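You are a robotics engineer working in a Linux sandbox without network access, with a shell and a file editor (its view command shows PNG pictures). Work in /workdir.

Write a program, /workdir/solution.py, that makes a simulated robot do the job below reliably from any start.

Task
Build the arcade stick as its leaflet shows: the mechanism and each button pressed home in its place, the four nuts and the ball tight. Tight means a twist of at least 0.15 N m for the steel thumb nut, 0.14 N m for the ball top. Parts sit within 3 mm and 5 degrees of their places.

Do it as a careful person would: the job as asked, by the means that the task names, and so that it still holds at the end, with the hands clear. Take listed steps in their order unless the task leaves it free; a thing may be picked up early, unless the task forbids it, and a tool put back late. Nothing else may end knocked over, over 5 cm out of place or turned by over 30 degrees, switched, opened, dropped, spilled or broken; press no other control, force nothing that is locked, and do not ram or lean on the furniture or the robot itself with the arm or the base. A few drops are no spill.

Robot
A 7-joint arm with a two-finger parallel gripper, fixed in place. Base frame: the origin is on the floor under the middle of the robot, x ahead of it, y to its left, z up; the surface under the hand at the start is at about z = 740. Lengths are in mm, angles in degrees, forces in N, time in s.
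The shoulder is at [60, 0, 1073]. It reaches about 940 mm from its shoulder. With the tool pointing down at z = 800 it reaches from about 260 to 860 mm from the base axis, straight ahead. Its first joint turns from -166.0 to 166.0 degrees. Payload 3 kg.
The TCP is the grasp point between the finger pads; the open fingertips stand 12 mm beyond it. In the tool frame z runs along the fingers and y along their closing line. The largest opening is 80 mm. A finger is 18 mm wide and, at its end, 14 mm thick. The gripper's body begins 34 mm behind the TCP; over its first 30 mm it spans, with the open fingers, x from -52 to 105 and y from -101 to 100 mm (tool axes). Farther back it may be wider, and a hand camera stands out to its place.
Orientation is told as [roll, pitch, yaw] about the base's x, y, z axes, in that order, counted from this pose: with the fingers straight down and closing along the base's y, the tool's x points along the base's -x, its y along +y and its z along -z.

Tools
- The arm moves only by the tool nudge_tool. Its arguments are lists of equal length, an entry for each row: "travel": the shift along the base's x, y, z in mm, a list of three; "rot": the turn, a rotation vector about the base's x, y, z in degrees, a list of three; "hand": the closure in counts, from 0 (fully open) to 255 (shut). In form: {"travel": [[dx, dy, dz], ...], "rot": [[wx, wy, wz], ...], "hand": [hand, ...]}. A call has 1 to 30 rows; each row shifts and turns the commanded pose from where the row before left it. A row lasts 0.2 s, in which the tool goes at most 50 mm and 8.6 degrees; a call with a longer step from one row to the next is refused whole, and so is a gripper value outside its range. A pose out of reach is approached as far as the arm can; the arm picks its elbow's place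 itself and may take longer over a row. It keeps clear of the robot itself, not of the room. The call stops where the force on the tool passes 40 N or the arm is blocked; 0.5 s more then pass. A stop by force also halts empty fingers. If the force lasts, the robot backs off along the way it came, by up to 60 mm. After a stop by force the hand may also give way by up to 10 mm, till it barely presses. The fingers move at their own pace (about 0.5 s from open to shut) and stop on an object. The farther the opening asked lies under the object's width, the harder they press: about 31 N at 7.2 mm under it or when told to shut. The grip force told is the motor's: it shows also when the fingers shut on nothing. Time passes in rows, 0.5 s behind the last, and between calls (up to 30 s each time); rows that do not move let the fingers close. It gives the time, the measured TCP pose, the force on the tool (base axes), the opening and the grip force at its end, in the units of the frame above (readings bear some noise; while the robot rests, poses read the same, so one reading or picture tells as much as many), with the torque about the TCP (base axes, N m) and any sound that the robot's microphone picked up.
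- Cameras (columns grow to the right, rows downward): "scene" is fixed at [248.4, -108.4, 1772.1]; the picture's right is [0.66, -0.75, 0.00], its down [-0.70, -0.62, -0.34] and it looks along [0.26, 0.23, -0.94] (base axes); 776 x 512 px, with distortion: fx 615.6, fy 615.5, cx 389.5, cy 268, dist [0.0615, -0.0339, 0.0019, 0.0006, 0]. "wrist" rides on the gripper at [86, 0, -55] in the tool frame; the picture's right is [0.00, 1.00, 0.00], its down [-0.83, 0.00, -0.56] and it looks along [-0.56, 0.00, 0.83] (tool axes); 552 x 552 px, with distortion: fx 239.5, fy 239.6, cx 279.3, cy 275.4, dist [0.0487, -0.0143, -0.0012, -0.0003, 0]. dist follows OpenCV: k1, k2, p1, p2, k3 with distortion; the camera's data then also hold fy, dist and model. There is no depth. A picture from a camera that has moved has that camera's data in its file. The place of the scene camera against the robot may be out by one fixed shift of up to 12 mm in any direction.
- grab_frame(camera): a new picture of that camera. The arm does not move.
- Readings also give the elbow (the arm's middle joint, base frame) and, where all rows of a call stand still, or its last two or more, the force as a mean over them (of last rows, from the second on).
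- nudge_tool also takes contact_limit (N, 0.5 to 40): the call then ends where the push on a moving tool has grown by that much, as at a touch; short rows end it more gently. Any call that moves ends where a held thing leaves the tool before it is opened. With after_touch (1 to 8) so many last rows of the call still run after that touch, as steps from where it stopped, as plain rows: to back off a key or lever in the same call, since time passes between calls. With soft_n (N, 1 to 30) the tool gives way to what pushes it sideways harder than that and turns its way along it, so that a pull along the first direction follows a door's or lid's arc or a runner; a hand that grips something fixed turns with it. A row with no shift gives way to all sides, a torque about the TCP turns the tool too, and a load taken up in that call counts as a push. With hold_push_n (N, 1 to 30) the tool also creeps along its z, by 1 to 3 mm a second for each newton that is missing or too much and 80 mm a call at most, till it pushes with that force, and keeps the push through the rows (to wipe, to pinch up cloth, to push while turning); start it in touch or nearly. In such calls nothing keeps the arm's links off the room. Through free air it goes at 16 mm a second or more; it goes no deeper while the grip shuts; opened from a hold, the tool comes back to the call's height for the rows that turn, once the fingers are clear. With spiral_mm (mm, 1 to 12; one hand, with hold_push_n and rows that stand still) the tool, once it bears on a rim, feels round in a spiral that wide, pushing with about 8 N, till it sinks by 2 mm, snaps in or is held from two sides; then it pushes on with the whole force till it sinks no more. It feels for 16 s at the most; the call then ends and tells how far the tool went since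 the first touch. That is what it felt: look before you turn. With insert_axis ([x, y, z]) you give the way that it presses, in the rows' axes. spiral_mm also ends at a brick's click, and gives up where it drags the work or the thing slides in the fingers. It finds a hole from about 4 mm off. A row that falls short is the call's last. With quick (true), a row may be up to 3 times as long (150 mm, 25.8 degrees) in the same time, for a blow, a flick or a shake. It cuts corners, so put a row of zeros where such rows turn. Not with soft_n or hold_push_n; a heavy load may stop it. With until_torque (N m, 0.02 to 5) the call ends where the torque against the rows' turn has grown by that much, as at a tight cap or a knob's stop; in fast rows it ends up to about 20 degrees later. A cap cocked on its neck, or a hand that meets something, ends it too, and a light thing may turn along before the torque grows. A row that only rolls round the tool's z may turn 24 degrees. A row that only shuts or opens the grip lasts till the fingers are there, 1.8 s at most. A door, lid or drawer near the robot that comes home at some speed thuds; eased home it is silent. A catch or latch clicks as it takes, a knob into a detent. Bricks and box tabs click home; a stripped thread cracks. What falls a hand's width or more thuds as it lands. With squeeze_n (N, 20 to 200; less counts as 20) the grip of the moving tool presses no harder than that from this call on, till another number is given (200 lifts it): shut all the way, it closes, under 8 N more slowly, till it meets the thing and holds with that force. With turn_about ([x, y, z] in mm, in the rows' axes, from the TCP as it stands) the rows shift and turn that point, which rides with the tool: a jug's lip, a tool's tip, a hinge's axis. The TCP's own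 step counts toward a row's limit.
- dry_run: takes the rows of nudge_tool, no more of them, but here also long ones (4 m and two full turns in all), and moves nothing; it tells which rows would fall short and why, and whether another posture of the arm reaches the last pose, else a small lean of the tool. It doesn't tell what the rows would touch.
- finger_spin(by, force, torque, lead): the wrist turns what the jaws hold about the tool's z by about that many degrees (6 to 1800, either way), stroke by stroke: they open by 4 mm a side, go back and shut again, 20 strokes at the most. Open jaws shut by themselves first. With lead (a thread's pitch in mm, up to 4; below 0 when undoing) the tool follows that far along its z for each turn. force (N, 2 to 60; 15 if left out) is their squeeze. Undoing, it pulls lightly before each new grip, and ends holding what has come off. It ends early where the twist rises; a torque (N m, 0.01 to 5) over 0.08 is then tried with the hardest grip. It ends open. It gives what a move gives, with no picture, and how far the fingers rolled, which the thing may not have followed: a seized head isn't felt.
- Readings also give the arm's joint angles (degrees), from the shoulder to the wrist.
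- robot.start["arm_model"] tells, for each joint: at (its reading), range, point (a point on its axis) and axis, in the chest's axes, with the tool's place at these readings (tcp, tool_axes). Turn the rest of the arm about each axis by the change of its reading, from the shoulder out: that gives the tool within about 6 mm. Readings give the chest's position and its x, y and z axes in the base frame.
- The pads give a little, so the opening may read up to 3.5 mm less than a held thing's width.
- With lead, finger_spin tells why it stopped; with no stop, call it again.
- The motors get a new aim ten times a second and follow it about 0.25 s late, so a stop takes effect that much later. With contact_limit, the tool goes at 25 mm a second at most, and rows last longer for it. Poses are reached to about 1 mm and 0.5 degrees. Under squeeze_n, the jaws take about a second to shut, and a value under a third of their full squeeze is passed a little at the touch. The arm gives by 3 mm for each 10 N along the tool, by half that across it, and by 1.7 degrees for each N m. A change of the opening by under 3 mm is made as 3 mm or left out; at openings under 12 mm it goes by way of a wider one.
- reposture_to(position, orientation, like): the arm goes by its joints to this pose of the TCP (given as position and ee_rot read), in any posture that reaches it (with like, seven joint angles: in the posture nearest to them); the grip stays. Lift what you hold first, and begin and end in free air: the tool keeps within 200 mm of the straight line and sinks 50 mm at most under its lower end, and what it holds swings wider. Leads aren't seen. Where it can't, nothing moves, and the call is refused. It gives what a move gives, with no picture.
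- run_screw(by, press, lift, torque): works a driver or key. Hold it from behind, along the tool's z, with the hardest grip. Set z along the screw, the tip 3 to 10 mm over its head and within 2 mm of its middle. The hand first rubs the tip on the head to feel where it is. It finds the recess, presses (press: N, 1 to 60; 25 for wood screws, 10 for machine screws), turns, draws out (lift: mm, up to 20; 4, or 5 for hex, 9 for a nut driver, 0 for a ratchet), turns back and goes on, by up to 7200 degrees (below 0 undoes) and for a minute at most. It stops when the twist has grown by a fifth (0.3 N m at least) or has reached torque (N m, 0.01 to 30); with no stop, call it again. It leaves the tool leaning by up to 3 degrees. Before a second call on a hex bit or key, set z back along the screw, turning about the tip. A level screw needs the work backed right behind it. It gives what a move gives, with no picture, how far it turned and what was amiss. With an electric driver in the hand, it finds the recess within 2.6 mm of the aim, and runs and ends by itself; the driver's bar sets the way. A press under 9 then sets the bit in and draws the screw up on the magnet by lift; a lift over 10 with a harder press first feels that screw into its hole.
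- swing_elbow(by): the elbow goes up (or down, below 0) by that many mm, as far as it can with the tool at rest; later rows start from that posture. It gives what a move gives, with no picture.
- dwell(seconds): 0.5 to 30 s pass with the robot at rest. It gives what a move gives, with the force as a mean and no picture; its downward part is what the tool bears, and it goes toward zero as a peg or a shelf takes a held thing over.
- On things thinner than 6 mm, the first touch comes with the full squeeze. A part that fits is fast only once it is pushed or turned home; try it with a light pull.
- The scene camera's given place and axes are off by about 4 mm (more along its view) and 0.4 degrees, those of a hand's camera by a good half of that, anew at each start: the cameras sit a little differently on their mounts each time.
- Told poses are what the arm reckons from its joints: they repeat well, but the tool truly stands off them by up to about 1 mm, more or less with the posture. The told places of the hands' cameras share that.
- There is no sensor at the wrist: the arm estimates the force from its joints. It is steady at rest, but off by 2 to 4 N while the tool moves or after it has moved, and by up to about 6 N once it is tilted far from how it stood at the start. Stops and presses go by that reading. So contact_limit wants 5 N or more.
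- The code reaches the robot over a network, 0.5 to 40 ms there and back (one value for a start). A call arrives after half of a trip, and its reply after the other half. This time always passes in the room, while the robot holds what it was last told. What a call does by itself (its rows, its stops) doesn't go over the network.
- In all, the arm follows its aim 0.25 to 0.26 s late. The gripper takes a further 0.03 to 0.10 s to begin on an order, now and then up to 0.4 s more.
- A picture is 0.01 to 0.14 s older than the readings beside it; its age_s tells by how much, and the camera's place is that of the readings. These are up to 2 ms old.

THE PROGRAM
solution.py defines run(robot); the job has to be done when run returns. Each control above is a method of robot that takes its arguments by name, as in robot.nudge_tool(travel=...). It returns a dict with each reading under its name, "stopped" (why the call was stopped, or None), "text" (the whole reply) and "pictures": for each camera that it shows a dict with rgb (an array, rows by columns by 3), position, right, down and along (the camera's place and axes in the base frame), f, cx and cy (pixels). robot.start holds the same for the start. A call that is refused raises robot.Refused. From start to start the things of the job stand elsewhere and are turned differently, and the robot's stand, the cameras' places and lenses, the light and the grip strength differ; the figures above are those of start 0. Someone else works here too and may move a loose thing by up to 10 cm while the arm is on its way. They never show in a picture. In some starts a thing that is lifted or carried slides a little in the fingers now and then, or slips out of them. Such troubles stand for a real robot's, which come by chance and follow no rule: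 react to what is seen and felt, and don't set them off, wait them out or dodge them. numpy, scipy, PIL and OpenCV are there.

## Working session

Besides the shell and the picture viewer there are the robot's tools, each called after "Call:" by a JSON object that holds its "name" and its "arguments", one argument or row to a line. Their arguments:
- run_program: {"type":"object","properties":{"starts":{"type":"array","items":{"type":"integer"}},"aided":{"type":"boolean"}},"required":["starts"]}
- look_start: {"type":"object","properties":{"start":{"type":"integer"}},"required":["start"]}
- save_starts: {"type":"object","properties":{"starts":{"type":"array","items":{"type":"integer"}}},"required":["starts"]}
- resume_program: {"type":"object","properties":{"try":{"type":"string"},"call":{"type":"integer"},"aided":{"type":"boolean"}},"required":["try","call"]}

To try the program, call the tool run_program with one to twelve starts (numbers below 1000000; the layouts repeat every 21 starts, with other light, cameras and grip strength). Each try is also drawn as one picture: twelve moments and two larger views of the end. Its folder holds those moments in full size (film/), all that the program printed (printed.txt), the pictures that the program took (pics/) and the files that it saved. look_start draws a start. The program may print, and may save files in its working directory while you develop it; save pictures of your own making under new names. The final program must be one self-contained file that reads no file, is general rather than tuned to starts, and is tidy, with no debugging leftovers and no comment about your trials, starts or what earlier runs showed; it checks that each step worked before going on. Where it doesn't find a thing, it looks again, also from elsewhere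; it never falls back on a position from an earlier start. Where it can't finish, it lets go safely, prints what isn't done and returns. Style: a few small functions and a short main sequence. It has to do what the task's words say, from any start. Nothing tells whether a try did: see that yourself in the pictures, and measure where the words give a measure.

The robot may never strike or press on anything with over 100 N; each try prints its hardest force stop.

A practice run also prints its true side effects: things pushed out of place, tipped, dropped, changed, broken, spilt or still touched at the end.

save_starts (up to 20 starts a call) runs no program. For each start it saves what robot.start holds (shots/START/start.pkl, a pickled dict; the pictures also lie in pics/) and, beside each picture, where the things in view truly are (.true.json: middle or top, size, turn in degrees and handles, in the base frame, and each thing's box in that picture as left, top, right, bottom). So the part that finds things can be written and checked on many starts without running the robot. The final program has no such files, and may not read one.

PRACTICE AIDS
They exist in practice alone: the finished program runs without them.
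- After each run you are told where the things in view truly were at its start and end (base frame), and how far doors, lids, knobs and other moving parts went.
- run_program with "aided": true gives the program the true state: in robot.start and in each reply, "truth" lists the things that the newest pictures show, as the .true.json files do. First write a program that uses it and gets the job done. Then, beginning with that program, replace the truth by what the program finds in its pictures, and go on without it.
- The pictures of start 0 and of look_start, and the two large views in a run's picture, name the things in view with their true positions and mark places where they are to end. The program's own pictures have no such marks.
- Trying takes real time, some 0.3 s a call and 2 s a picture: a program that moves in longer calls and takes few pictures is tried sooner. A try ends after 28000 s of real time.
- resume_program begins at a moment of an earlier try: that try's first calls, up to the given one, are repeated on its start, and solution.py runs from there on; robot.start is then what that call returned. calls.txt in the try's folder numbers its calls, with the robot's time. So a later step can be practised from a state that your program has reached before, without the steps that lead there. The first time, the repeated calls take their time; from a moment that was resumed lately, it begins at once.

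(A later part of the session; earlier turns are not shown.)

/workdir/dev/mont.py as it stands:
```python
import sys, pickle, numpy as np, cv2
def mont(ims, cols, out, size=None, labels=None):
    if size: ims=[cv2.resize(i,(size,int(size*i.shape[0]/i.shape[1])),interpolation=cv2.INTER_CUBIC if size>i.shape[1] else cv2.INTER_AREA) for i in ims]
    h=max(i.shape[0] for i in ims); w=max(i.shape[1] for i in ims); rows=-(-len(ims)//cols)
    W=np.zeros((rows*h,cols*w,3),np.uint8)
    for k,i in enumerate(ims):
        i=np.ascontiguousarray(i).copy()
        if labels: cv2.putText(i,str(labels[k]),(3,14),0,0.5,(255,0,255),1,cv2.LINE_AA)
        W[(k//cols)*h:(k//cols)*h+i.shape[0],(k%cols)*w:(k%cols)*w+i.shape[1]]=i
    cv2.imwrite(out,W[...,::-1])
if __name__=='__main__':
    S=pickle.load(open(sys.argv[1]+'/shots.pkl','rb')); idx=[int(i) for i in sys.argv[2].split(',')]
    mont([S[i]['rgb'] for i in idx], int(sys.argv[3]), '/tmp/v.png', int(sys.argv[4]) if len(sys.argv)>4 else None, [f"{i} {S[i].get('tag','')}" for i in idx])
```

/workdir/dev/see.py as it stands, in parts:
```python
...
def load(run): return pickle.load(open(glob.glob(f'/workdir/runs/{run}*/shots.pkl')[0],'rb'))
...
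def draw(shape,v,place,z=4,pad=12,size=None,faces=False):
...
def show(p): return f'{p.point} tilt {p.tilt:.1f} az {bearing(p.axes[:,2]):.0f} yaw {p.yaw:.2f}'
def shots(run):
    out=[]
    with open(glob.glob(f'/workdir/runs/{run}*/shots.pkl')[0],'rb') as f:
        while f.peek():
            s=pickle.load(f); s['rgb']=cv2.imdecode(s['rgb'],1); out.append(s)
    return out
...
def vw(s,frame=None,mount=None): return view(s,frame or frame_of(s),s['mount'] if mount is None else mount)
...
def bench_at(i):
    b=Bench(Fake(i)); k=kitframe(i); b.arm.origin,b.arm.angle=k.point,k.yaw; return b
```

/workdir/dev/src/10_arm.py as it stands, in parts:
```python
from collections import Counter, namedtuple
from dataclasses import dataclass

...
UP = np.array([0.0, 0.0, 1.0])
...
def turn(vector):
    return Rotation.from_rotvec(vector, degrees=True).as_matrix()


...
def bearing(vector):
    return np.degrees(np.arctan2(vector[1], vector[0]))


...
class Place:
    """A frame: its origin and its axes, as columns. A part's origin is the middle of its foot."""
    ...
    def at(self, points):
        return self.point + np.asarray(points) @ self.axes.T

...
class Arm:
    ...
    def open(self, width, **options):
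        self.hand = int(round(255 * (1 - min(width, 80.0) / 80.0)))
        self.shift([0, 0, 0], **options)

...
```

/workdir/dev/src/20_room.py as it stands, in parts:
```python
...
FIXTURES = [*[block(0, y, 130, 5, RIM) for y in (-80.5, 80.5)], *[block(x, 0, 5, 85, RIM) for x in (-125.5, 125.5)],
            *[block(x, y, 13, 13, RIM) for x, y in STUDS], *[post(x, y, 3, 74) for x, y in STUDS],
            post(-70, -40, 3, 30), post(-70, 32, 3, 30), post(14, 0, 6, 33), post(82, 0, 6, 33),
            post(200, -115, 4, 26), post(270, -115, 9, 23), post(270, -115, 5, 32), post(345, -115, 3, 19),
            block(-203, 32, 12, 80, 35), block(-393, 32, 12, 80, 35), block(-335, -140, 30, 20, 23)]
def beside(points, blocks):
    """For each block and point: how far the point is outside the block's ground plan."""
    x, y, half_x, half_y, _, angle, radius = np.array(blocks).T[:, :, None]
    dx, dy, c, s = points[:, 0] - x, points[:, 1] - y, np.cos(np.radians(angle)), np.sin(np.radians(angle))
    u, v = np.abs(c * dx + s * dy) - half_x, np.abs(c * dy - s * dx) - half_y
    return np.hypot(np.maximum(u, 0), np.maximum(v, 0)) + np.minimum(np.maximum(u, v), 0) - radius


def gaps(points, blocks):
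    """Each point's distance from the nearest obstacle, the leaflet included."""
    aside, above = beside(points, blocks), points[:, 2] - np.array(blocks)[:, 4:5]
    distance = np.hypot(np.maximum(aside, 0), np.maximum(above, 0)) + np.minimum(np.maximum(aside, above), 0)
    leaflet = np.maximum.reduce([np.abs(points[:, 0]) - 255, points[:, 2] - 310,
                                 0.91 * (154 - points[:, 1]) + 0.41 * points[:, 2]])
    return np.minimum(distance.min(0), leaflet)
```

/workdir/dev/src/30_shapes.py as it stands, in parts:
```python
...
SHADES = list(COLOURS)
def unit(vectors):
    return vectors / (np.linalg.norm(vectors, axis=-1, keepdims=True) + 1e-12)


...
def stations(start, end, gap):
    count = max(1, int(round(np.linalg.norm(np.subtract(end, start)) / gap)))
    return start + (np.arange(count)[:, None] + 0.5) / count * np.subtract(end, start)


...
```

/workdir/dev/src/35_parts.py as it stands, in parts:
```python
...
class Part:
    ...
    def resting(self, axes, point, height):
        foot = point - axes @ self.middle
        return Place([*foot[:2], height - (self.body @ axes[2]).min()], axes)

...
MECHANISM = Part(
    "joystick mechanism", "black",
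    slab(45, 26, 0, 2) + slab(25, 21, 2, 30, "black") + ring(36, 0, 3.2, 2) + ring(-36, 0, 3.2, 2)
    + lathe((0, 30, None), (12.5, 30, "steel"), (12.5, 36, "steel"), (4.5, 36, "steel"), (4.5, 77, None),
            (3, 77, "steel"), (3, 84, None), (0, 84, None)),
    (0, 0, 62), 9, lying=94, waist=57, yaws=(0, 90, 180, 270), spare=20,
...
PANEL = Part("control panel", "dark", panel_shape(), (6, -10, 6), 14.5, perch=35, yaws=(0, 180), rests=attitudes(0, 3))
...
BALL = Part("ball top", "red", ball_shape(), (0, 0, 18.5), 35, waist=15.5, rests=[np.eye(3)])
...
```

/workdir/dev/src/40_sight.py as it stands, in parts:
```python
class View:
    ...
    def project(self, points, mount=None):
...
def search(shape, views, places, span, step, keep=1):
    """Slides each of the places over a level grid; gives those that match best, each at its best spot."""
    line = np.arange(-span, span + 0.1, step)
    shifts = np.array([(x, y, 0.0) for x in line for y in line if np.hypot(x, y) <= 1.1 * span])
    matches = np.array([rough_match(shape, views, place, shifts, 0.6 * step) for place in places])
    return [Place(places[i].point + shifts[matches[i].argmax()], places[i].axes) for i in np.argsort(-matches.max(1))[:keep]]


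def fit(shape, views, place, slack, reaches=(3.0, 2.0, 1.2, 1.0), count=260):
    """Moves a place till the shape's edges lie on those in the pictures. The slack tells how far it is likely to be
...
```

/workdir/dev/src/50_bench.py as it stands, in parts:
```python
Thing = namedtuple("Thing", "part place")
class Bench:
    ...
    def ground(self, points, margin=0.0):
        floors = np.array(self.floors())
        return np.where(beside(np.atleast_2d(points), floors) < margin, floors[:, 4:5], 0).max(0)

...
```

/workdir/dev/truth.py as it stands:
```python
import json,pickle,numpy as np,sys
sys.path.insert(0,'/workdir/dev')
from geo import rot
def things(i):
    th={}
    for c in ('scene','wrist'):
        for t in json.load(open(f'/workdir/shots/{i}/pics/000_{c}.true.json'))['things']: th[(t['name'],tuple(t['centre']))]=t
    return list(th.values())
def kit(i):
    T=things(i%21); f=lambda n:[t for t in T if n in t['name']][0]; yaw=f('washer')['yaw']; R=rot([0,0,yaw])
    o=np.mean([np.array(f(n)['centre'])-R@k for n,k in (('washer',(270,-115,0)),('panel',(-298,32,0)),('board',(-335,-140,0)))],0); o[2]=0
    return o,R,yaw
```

View /tmp/v.png

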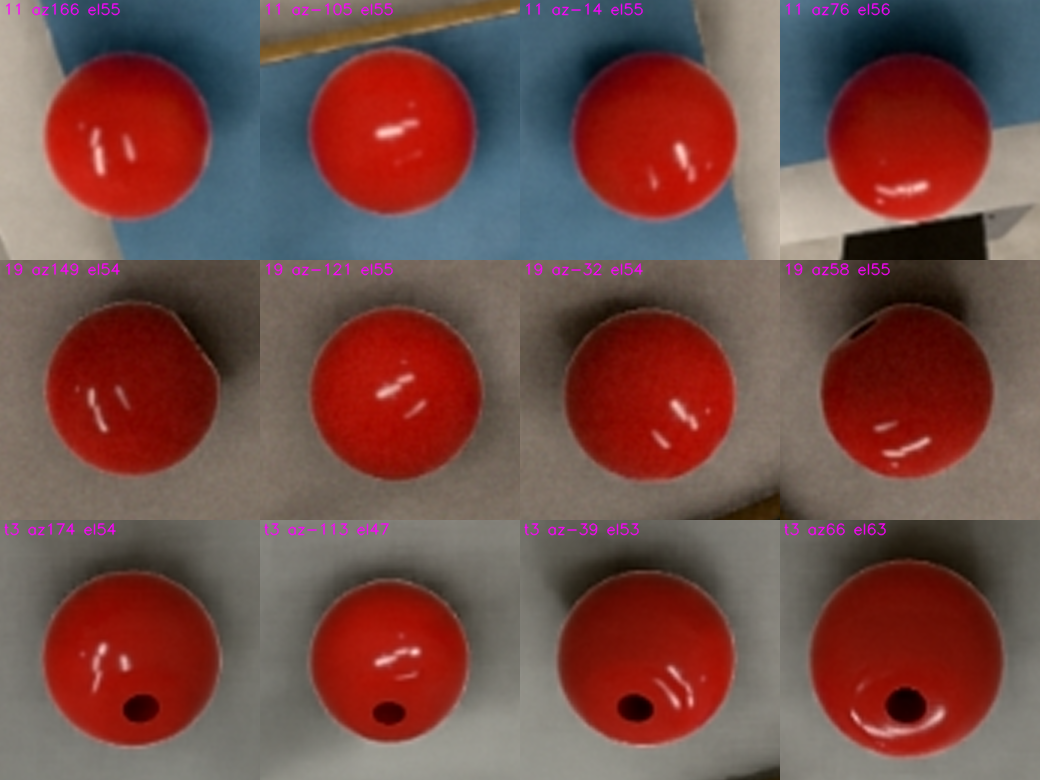

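```bash
cd /workdir && cat > dev/src/60_finding.py <<'E'


def showing(bench, views, point, count=3):
    """The nearest of the views that show the point."""
    blocks = FIXTURES + [b for thing in bench.built for b in thing.part.blocks(thing.place)]
    views = [view for view in views if view.free[view.cells(view.project(point))]
             and gaps(stations(point, view.camera.point, 6.0)[2:], blocks).min() > 0]
    return sorted(views, key=lambda view: np.linalg.norm(view.camera.point - point))[:count]


def blobs(bench, views, part, count):
    """The points on the table where there is a patch of the part's colour and size, the clearest first."""
    x, y = np.meshgrid(np.arange(-520, 620, 3.0), np.arange(-235, 320, 3.0))
    points = np.stack([x, y, x], -1).reshape(-1, 3)
    points[:, 2] = bench.ground(points) + min(0.6 * part.height, 22)
    points, size = points.reshape(*x.shape, 3), np.clip(0.5 * part.radius, 6, 14 if part is not PANEL else 60) / 3
    total, weights = 0.0, 1e-6
    for view in views:
        cells = view.cells(view.project(points))
        free = np.float32(view.free[cells])
        shade = free * view.shades[..., SHADES.index(part.colour)][cells]
        inner, outer = ([cv2.GaussianBlur(layer, (0, 0), blur) for layer in (shade, free)] for blur in (size, 2.2 * size))
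        weight = inner[1] / np.square(points - view.camera.point).sum(-1)
        total = total + weight * (inner[0] / (inner[1] + 0.01) - outer[0] / (outer[1] + 0.01))
        weights = weights + weight
    response = np.float32(total / weights)
    peaks = (response == cv2.dilate(response, np.ones((9, 9)))) & (response > 0.03)
    found = (point for point in points[peaks][np.argsort(-response[peaks])] if showing(bench, views, point))
    return list(islice(found, count))


def ball_axes(views, centre):
    """The ball's attitude, from its dark hole and the flat that is cut from its outline. Upright if neither shows."""
    k = np.arange(1500) + 0.5
    ways = np.c_[np.sqrt(1 - (k / 750 - 1) ** 2)[:, None] * np.c_[np.cos(2.39996 * k), np.sin(2.39996 * k)], k / 750 - 1]
    votes = np.zeros(len(ways))
    for view in views:
        rays, cells = unit(centre + 17.5 * ways - view.camera.point), view.cells(view.project(centre + 17.5 * ways))
        facing = -(rays * ways).sum(1)
        seen = (facing > 0.24) & (view.free[cells] > 0)
        rays, facing, entry, colour = rays[seen], facing[seen], 17.5 * ways[seen], view.image[cells][seen]
        redness = colour[:, 0] - colour[:, 1:].max(1)
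        other = (redness < 0.35 * np.median(redness)) & ((facing < 0.5) | (colour[:, 0] < 0.6 * np.median(colour[:, 0])))
        over, slope = entry @ ways.T - 15.5, rays @ ways.T
        run = over / np.maximum(-slope, 1e-3)
        expected = (over > 0) & ((run > 35 * facing[:, None]) | (run * (35 * facing[:, None] - run) > 57))
        votes += (facing * (other - 0.3)) @ expected
    axis = -ways[votes.argmax()] if votes.max() > 1.5 else UP
    return turn(bearing(axis) * UP) @ turn([0, np.degrees(np.arccos(axis[2])), 0])


def locate(bench, part, views, point, span):
    """How a part lies near the point, and how well that matches the pictures."""
    heights = {*bench.ground(point, 0), *bench.ground(point, -8), *bench.ground(point, 8)}
    if part.perch:
        heights.add(part.perch)
    places = [part.resting(axes, point, height) for axes in part.rests for height in heights]
    fits = [fit(part.shape, views, place, (4, 4, 2, 3, 3, 4))
            for place in search(part.shape, views, places, span, max(2.0, span / 6), keep=4)]
    place, match, _ = max(fits, key=lambda result: result[1])
    return Thing(part, place), match


def overlap(one, other):
    """Whether two things would take up the same room."""
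    return any(beside(a.place.at([a.part.middle]), b.part.blocks(b.place)).min() < 3 for a, b in ((one, other), (other, one)))


def sort_out(bench, views):
    """Finds the parts that are still wanted in the views."""
    missing, found = Counter(bench.wanted), []
    for part in missing:
        alike = sum(number for other, number in missing.items() if other.colour == part.colour)
        for point in blobs(bench, views, part, alike + 4):
            found.append(locate(bench, part, showing(bench, views, point), point, 12 + part.radius / 5))
    things = []
    for thing, match in sorted(found, key=lambda result: -result[1]):
        if match > 0.5 and missing[thing.part] and not any(overlap(thing, other) for other in things):
            missing[thing.part] -= 1
            things.append(thing)
    return things
E
sed -i 's/^from dataclasses import dataclass/from dataclasses import dataclass\nfrom itertools import islice/' dev/src/10_arm.py
cat > /tmp/a.py <<'E'
exec(open('/workdir/dev/see.py').read())
for r in sys.argv[1:]:
    S=shots(r); T=pickle.load(open(f'/workdir/runs/{r}/truth.pkl','rb')); b=bench_at(int(r.split('start')[1]))
    views=[vw(s) for s in S if s['tag']=='survey']
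    missing=Counter(b.wanted); t0=time.time()
    for part in missing:
        alike = sum(number for other, number in missing.items() if other.colour == part.colour); out=[]
        for point in blobs(b, views, part, alike + 4):
            th,m=locate(b, part, showing(b, views, point), point, 12 + part.radius / 5)
            c=th.place.at(part.middle); t,p=min(T,key=lambda tp:np.linalg.norm(tp[1]-c)); d=np.linalg.norm(p-c)
            out.append(f"{m:.2f}:"+(f"{t['name'].split()[-1]}{d:.1f}/T{th.place.tilt:.0f}" if d<20 else f"({c[0]:.0f},{c[1]:.0f})T{th.place.tilt:.0f}"))
        print(part.name,' '.join(out))
    print('time',time.time()-t0)
    p=[p for t,p in T if 'ball' in t['name']][0]; V=[vw(s) for s in S if 'ball' in s['tag']]
    th,m=locate(b,BALL,V,p,8); print(show(Place(th.place.at([0,0,15.5]),ball_axes(V,th.place.at([0,0,15.5])))),m)
E
python3 /tmp/a.py 017_start11 017_start19 015_start3
```

```text
joystick mechanism 0.48:(-54,-34)T94 0.45:(70,-41)T115 0.54:(15,-41)T115 0.40:(73,28)T115 0.52:mechanism7.8/T116 0.37:(343,-247)T116
encoder board 0.72:board1.2/T1 0.31:button17.5/T3 0.57:board15.1/T4
control panel 0.34:(-50,-9)T1 0.49:(-333,41)T3
thumb nut 0.97:nut1.2/T1 0.96:nut1.1/T2 0.98:nut1.6/T2 0.98:nut1.4/T1 0.85:(397,-42)T91 0.80:(325,63)T90 0.67:washer7.2/T91 0.73:(283,-134)T90
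green button 0.72:button0.5/T1 0.71:(-309,-134)T83 0.60:(-353,-134)T84 0.24:(-178,-155)T84 0.21:(-220,-158)T86 0.21:(-190,-139)T1
red button 0.77:button0.6/T1 0.68:top3.7/T83 0.75:button2.0/T3
yellow button 0.82:button0.4/T179 0.78:button0.4/T2 0.30:(50,82)T81 0.42:(-129,-44)T0 0.32:(120,-44)T83 0.37:(-110,66)T87
blue button 0.76:button1.0/T1
white button 0.86:(324,59)T2 0.82:(393,-47)T85 0.43:nut12.4/T83 0.40:nut10.3/T84 0.46:nut10.6/T83 0.43:nut12.0/T82 0.62:washer2.8/T85
shaft sleeve 0.88:sleeve1.4/T1 0.50:(-370,26)T3 0.36:(-265,87)T0 0.59:(-48,-69)T90 0.66:(-1,-69)T90 0.49:(-75,66)T91
dust washer 0.57:(399,-46)T0 0.52:(331,65)T2 0.96:washer1.0/T0 0.70:(124,165)T1 0.43:(-383,-48)T0 0.58:(-397,-45)T0 0.28:nut9.5/T0
ball top 0.81:top1.3/T0 0.76:button3.4/T0 0.73:button3.3/T0
time 22.173200607299805
[ 231.45 -186.59   27.77] tilt 72.7 az -142 yaw -142.26 0.8309470406030961
joystick mechanism 0.52:(-55,-36)T95 0.58:(7,-41)T118 0.51:(78,-36)T113 0.41:(60,31)T115 0.40:(-69,32)T117 0.47:(-408,-32)T93
encoder board 0.34:button17.8/T2 0.63:board3.9/T5 0.55:board13.2/T3
control panel 0.33:(12,48)T1 0.53:(-337,34)T0
thumb nut 0.95:nut1.4/T1 0.86:(317,-65)T92 0.94:nut1.2/T1 0.87:nut1.5/T1 0.95:nut1.5/T1 0.81:(389,-13)T90 0.67:washer9.8/T91 0.68:(-393,-41)T1
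green button 0.78:button0.7/T0 0.68:(-313,-134)T84 0.62:(-360,-140)T83 0.28:(-162,-115)T83
red button 0.83:button1.1/T2 0.80:button0.8/T2 0.78:top2.4/T86 0.20:(331,62)T83
yellow button 0.79:button1.3/T2 0.82:button1.2/T1 0.39:(-117,-30)T84 0.30:(43,80)T84 0.41:(-121,-19)T84 0.41:(-121,42)T83
blue button 0.84:button0.9/T2
white button 0.81:(313,-66)T87 0.90:(388,-10)T1 0.42:nut12.1/T84 0.41:nut11.9/T84 0.40:nut13.0/T82 0.66:washer9.0/T178 0.42:nut10.5/T85
shaft sleeve 0.94:sleeve0.7/T0 0.56:(-70,65)T90 0.57:(-70,-49)T1 0.60:(-31,-62)T90 0.54:(-377,41)T89 0.66:(-13,-69)T90
dust washer 0.52:(393,-14)T1 0.52:(319,-62)T2 0.96:washer1.5/T1 0.31:nut9.6/T1 0.62:(411,-212)T1 0.61:(465,-131)T0 0.70:(463,-4)T2
ball top 0.78:button4.9/T0 0.78:button4.0/T0 0.85:top2.1/T0 0.14:(344,55)T0
time 21.964590787887573
[493.35 -25.81  17.1 ] tilt 70.2 az -85 yaw -84.99 0.876404779684515
joystick mechanism 0.48:(-55,-34)T94 0.44:(77,-37)T113 0.50:(17,-37)T113 0.43:mechanism13.0/T95 0.37:(-71,33)T118 0.39:(61,32)T116
encoder board 0.69:board1.5/T0 0.31:button19.2/T3 0.62:board1.8/T1 0.23:(-179,-140)T3
control panel 0.34:(37,30)T1 0.49:(-336,34)T2
thumb nut 0.97:nut1.3/T1 0.98:nut1.0/T1 0.95:nut1.3/T1 0.79:(395,-7)T93 0.76:(323,56)T91 0.98:nut0.9/T1 0.65:washer7.4/T90 0.67:(271,-137)T89
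green button 0.76:button0.5/T2 0.65:(-309,-139)T86 0.58:board18.4/T83 0.23:(-177,-156)T84
red button 0.89:button0.7/T1 0.77:top3.2/T86 0.77:button0.5/T1 0.20:(396,61)T81 0.21:(184,-16)T84
yellow button 0.77:button0.3/T3 0.79:button1.1/T2 0.38:(127,-41)T86 0.39:(-113,68)T86 0.37:(-106,77)T83 0.40:(113,76)T85
blue button 0.83:button0.7/T1
white button 0.88:(324,58)T0 0.92:(388,-8)T1 0.43:nut11.5/T85 0.38:nut11.1/T86 0.63:washer2.3/T86 0.37:nut9.7/T86 0.38:nut11.0/T85
shaft sleeve 0.45:(-367,27)T1 0.92:sleeve1.6/T0 0.37:(-300,104)T91 0.52:(-74,67)T91 0.57:(-48,-68)T90 0.55:(-7,-68)T90
dust washer 0.52:(394,-12)T1 0.49:(331,65)T2 0.97:washer1.0/T1 0.71:(91,163)T3 0.52:(-381,-44)T0 0.28:nut12.4/T1 0.27:nut7.6/T1
ball top 0.88:button4.7/T0 0.91:top2.0/T0 0.75:button5.0/T0
time 22.49771213531494
[496.65 120.74  18.32] tilt 54.1 az 36 yaw 36.10 0.8541221247310684
```

```bash
cd /workdir && cat > /tmp/a.py <<'E'
exec(open('/workdir/dev/see.py').read())
ims=[]
for r in ['017_start11','017_start19','015_start3']:
    S=shots(r); T=pickle.load(open(f'/workdir/runs/{r}/truth.pkl','rb')); b=bench_at(int(r.split('start')[1]))
    p=[p for t,p in T if 'mech' in t['name']][0]
    for tag in ('survey','mech'):
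        views=showing(b,[vw(s) for s in S if tag in s['tag']],p,2)
        if not views: continue
        th,m=locate(b,MECHANISM,views,p,8); print(r,tag,len(views),show(th.place),m,th.place.at(MECHANISM.middle)-p)
        ims+=[draw(MECHANISM.shape,v,th.place,size=330) for v in views]
mont(ims,4,'/tmp/v.png')
E
python3 /tmp/a.py
```

```text
017_start11 survey 2 [-175.92 -127.23   37.97] tilt 94.6 az -165 yaw -75.22 0.6613449480749327 [-1.2  -0.5  -0.38]
017_start11 mech 2 [-175.68 -126.28   38.94] tilt 95.0 az -164 yaw -74.39 0.6575032391997102 [-0.77 -0.17  0.29]
017_start19 survey 2 [-176.88  -95.64   38.51] tilt 94.4 az -82 yaw 7.95 0.6666629048010031 [0.78 0.02 0.31]
017_start19 mech 2 [-177.75  -96.2    38.78] tilt 94.3 az -82 yaw 8.03 0.7313858599006448 [ 0.1  -0.52  0.61]
015_start3 survey 2 [-169.69 -143.12   36.81] tilt 94.6 az 154 yaw -115.63 0.6945326459954406 [ 0.15 -0.11 -1.6 ]
```

View /tmp/v.png

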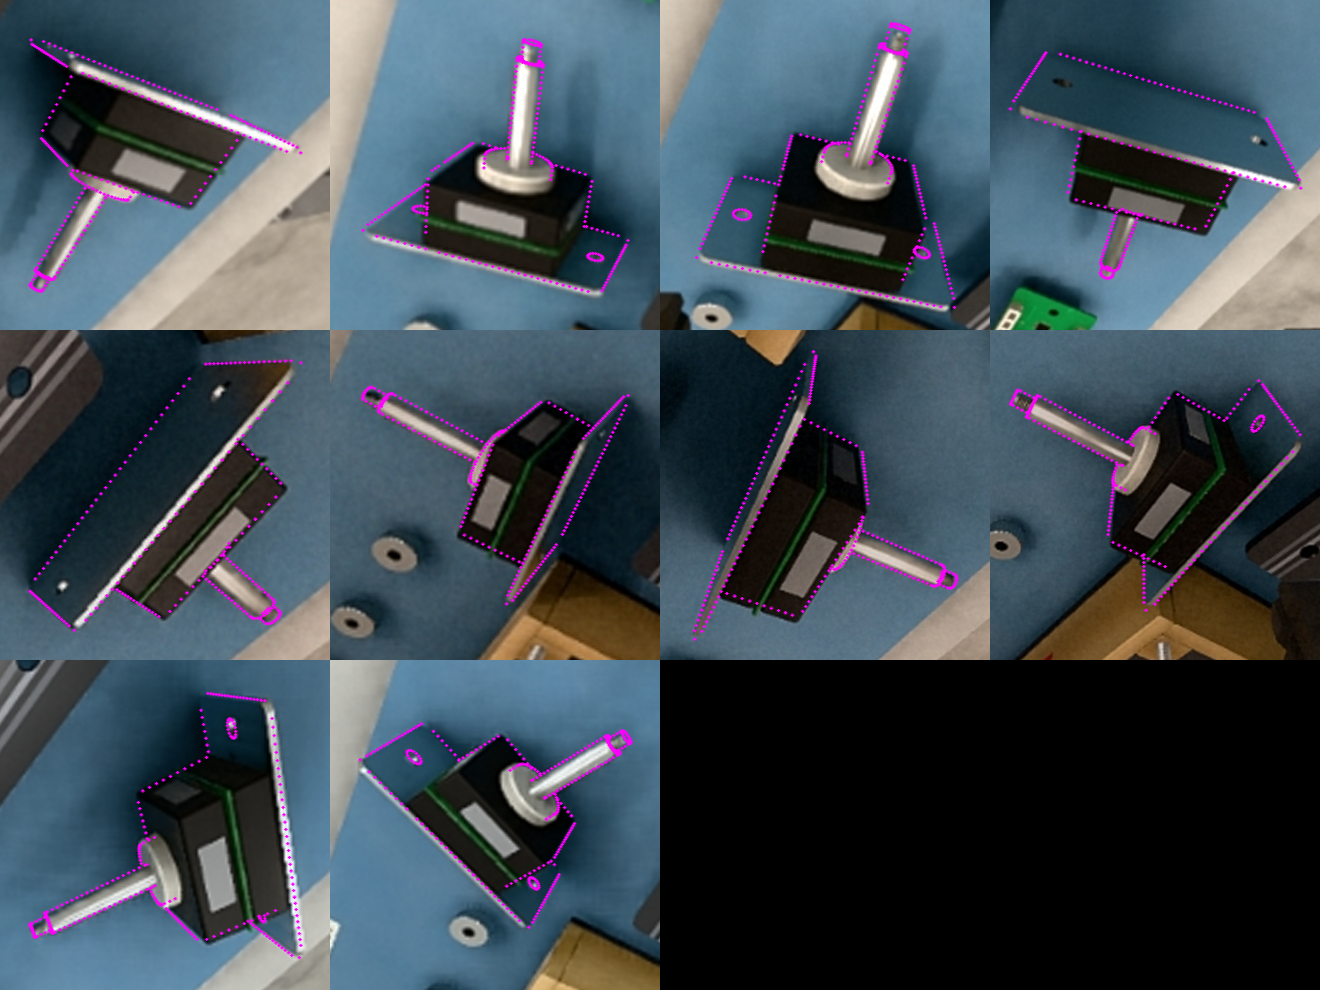

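```bash
cd /workdir && ls runs; ls runs/011_start0; cat dev/exp.py; sed -n '/^def run/,$p' runs/011_start0/solution.py 2>/dev/null | head -70; cut -c1-230 runs/011_start0/printed.txt | tail -42
```

```text
003_start0
004_start0
005_start19
005_start3
005_start4
005_start5
006_start0
007_start0
008_start0
009_start0
010_start0
011_start0
012_start19
012_start3
013_start3
014_start3
015_start11
015_start16
015_start19
015_start3
016_start11
017_start11
017_start19
018_start19
calls.txt
film
film.png
pics
printed.txt
shots.pkl
solution.py


import pickle
SHOTS = []
def st(a, tag=''):
    r = a.reply; extra = [l for l in r['text'].split('\n') if l.split(':')[0] not in ('t','position','ee_rot','contact_force','moment','width','finger_force','joint angles','elbow','chest position','chest axes','stops so far') and not l.startswith('joints allow')]
    print(tag, *a.pose.round(1), 'F', *r['contact_force'], 'w', r['width'], *[e[:60] for e in extra if 'mean' not in e])
def shot(a, tag='', cam='wrist'):
    rep = a.robot.grab_frame(camera=cam); pic = dict(rep['pictures'][cam]); pic.update(tag=tag, pose=a.pose, width=a.width, origin=a.origin, angle=a.angle, truth=rep.get('truth')); SHOTS.append(pic)
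    pickle.dump(SHOTS, open('shots.pkl', 'wb')); return pic
def tr(a, name):
    rep = a.robot.grab_frame(camera='wrist')
    out = [(((np.array(t['centre']) - a.origin) @ a.frame).round(0).tolist(), t['yaw'] - a.angle, t['tilt']) for t in rep['truth'] if name in t['name']]
    print('  truth', name, out); return out
def kit0(robot):
    a = Arm(robot); a.origin = np.array([585., 170, 740]); a.angle = -90.0
    if robot.start['width'] < 79: a.hand = 255 if robot.start['finger_force'] > 5 else int(255 * (1 - robot.start['width'] / 80))
    return a
def over(a, pose, h=150):
    pose = a.unwound(pose); p = a.pose.copy(); p[2] = max(p[2], h); q = pose.copy(); q[2] = max(q[2], h)
    a.move(p, q, pose); a.settle(pose); return pose
def run(robot):
    a = kit0(robot)
    Z = np.zeros((6, 3))
    for k, (name, (x, y, z), (hx, hy), d) in enumerate([('arcade', (260, -8, 13), (6, -30), 33), ('arcade', (357, -68, MAT), (44, -22), 33), ('start', (388, -8, 13), (0, 58), 27)]):
        p = over(a, pose_at((x, y, 95), 90), 130); a.open(d + 12); shot(a, 'btn')
        p[2] = z + 29 + 5; a.move(p, step=10); a.settle(p); shot(a, 'pre'); a.shut(); st(a, 'btn'); a.shift([0, 0, 80])
        q = over(a, pose_at((hx + 0.8 * k, hy, TOP + 34 + 4), 90), 130); shot(a, 'above')
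        a.shift([0, 0, -17], step=1, contact_limit=6); st(a, 'touch'); shot(a, 'touch')
        a.open(d + 8); a.shift([0, 0, 30]); shot(a, 'let go'); a.shut()
        a.shift([0, 0, -40], step=2, contact_limit=6); st(a, 'touch2')
        for n in (10, 15, 20, 25, 30):
            a.rows(Z, Z, hold_push_n=n); st(a, f'push{n}')
        a.shift([0, 0, 40]); shot(a, 'pressed')
    tr(a, 'button')
    # sleeve
    p = over(a, pose_at((169, -207, 90), 90), 130); a.open(26); shot(a, 'sleeve')
    p[2] = 40; a.move(p, step=10); a.settle(p); shot(a, 'pre'); a.shut(); st(a, 'sleeve'); a.shift([0, 0, 110])
    q = over(a, pose_at((-70, -4, 104 + 40 + 4), 90), 150); shot(a, 'above')
    a.shift([0, 0, -55], step=2, contact_limit=6); st(a, 'touch'); shot(a, 'touch'); a.open(26); a.shift([0, 0, 50]); tr(a, 'sleeve')
    # washer
    p = over(a, pose_at((270, -115, 80), 90), 130); a.open(50); shot(a, 'washer')
    p[2] = 24 + 8; a.move(p, step=10); a.settle(p); shot(a, 'pre'); a.shut(); st(a, 'washer'); a.shift([0, 0, 100])
    q = over(a, pose_at((-70, -4, 104 + 8 + 5), 90), 150); shot(a, 'above')
    a.shift([0, 0, -36], step=2, contact_limit=6); st(a, 'touch'); shot(a, 'touch'); a.open(50); a.shift([0, 0, 50]); tr(a, 'washer')
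    # ball
    p = over(a, pose_at((417, -114, 90), 90), 130); a.open(48); shot(a, 'ball')
    p[2] = MAT + 15.5 + 3; a.move(p, step=10); a.settle(p); shot(a, 'pre'); a.shut(); st(a, 'ball'); a.shift([0, 0, 110])
    q = over(a, pose_at((-70, -4, 104 + 18.5 + 5), 90), 150); shot(a, 'above')
    a.shift([0, 0, -16], step=1, contact_limit=6); st(a, 'touch'); shot(a, 'touch'); tr(a, 'ball')
    for i in range(4):
        a.note(robot.finger_spin(by=1800, force=15, torque=0.2, lead=1.0)); st(a, 'spin')
        if a.reply['stopped']: break
    shot(a, 'spun'); a.open(50); a.shift([0, 0, 50]); tr(a, 'ball'); shot(a, 'end')
btn 259.7 -7.9 47.3 0.0 0.1 89.8 F 0.7 -1.1 0.4 w 31.8
touch 6.7 -30.0 88.3 -0.1 0.1 90.1 F 0.2 -2.3 1.7 w 31.8
touch2 6.1 -29.7 89.5 -0.1 0.1 90.1 F 0.3 -1.0 1.5 w 0.0 stopped in row 16: the force on the tool changed by as much 
push10 6.0 -29.5 89.2 -0.1 0.1 90.1 F -2.7 -2.1 9.5 w 0.0
push15 6.0 -29.5 88.2 0.0 0.0 90.1 F -4.7 -2.6 14.5 w 0.0 heard: snap
push20 6.0 -29.5 88.2 0.0 0.0 90.1 F -6.5 -3.2 19.3 w 0.0
push25 6.0 -29.5 88.2 0.0 -0.1 90.1 F -9.1 -4.0 26.3 w 0.0
push30 6.0 -29.5 88.2 0.0 -0.1 90.1 F -10.8 -4.6 30.9 w 0.0
btn 356.8 -67.7 45.3 -0.2 0.3 90.4 F 0.3 -0.9 3.1 w 31.3
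touch 44.7 -21.9 88.0 -0.2 0.1 90.0 F 0.1 -0.7 0.9 w 31.3
touch2 44.8 -21.9 89.3 0.1 0.4 90.0 F 0.3 -0.6 0.9 w 0.0 stopped in row 16: the force on the tool changed by as much 
push10 44.8 -21.6 89.0 0.1 0.2 90.0 F -3.6 -1.7 10.5 w 0.0
push15 45.0 -21.9 88.1 0.1 0.1 89.9 F -5.1 -1.5 14.8 w 0.0 heard: snap
push20 45.0 -21.8 88.1 0.2 0.1 89.9 F -7.0 -1.9 19.6 w 0.0
push25 45.0 -21.8 88.1 0.2 0.0 89.9 F -9.8 -2.5 26.6 w 0.0
push30 45.0 -21.8 88.1 0.2 -0.1 89.9 F -9.9 -4.7 31.2 w 0.0
btn 387.3 -8.5 46.8 -0.2 -0.1 90.2 F 0.4 -1.9 -0.9 w 25.9
touch 1.1 57.7 88.0 0.2 0.1 89.9 F -2.5 1.4 2.6 w 25.9
touch2 1.7 57.9 89.7 -0.1 -0.2 89.9 F -1.2 -1.1 1.5 w 0.0 stopped in row 17: the force on the tool changed by as much 
push10 1.6 58.0 89.3 -0.1 -0.3 89.9 F -4.9 -2.3 11.1 w 0.0
push15 1.8 57.7 88.2 0.0 -0.4 89.9 F -6.7 -2.8 15.5 w 0.0 heard: snap
push20 1.8 57.7 88.2 0.0 -0.4 89.9 F -8.4 -3.4 19.7 w 0.0
push25 1.8 57.8 88.1 0.0 -0.5 89.9 F -11.3 -4.3 25.8 w 0.0
push30 1.8 57.8 88.1 0.1 -0.5 89.9 F -13.0 -4.9 29.8 w 0.0
  truth button [([45.0, -22.0, 59.0], 41.0, 0), ([227.0, 108.0, 28.0], 98.0, 0), ([388.0, 58.0, 30.0], 0.0, 0), ([7.0, -30.0, 59.0], 0.0, 0), ([260.0, 58.0, 30.0], 0.0, 0), ([371.0, -191.0, 28.0], -50.0, 0)]
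sleeve 168.6 -207.1 40.2 0.0 0.0 90.0 F -0.1 -2.0 0.6 w 12.3
touch -70.2 -4.2 95.4 0.0 0.0 90.0 F -0.4 -0.2 0.5 w 12.3 stopped in row 28: the force on the tool changed by as much 
  truth sleeve [([-70.0, -4.0, 75.0], 94.0, 0)]
washer 270.4 -115.2 32.0 0.0 0.0 90.0 F 1.2 -0.4 -0.9 w 36.9
touch -70.4 -3.6 103.3 0.0 0.0 90.0 F 0.8 -0.8 0.9 w 36.9 stopped in row 9: the force on the tool changed by as much a
  truth washer [([-70.0, -3.0, 93.0], 1.0, 27)]
ball 417.3 -114.1 28.0 0.0 -0.1 89.7 F 0.2 -0.6 0.6 w 32.5
touch -70.1 -4.1 117.9 0.1 -0.2 90.0 F 0.2 -0.4 0.9 w 32.5 heard: pop stopped in row 11: the force on the tool changed by as much 
  truth ball [([-70.0, -4.0, 117.0], 16.0, 0)]
spin -70.4 -3.8 116.7 0.2 0.3 -21.3 F 0.4 -0.6 -0.3 w 50.6 heard: snap fingers rolled: 1010.0 strokes: 7
spin -69.8 -4.0 116.0 -0.5 -0.2 153.2 F 0.6 -1.4 -0.5 w 49.8 fingers rolled: 415.0 strokes: 5 stopped: the twist at the wrist rose to the torque asked for
  truth ball [([-70.0, -4.0, 113.0], 21.0, 0)]
```

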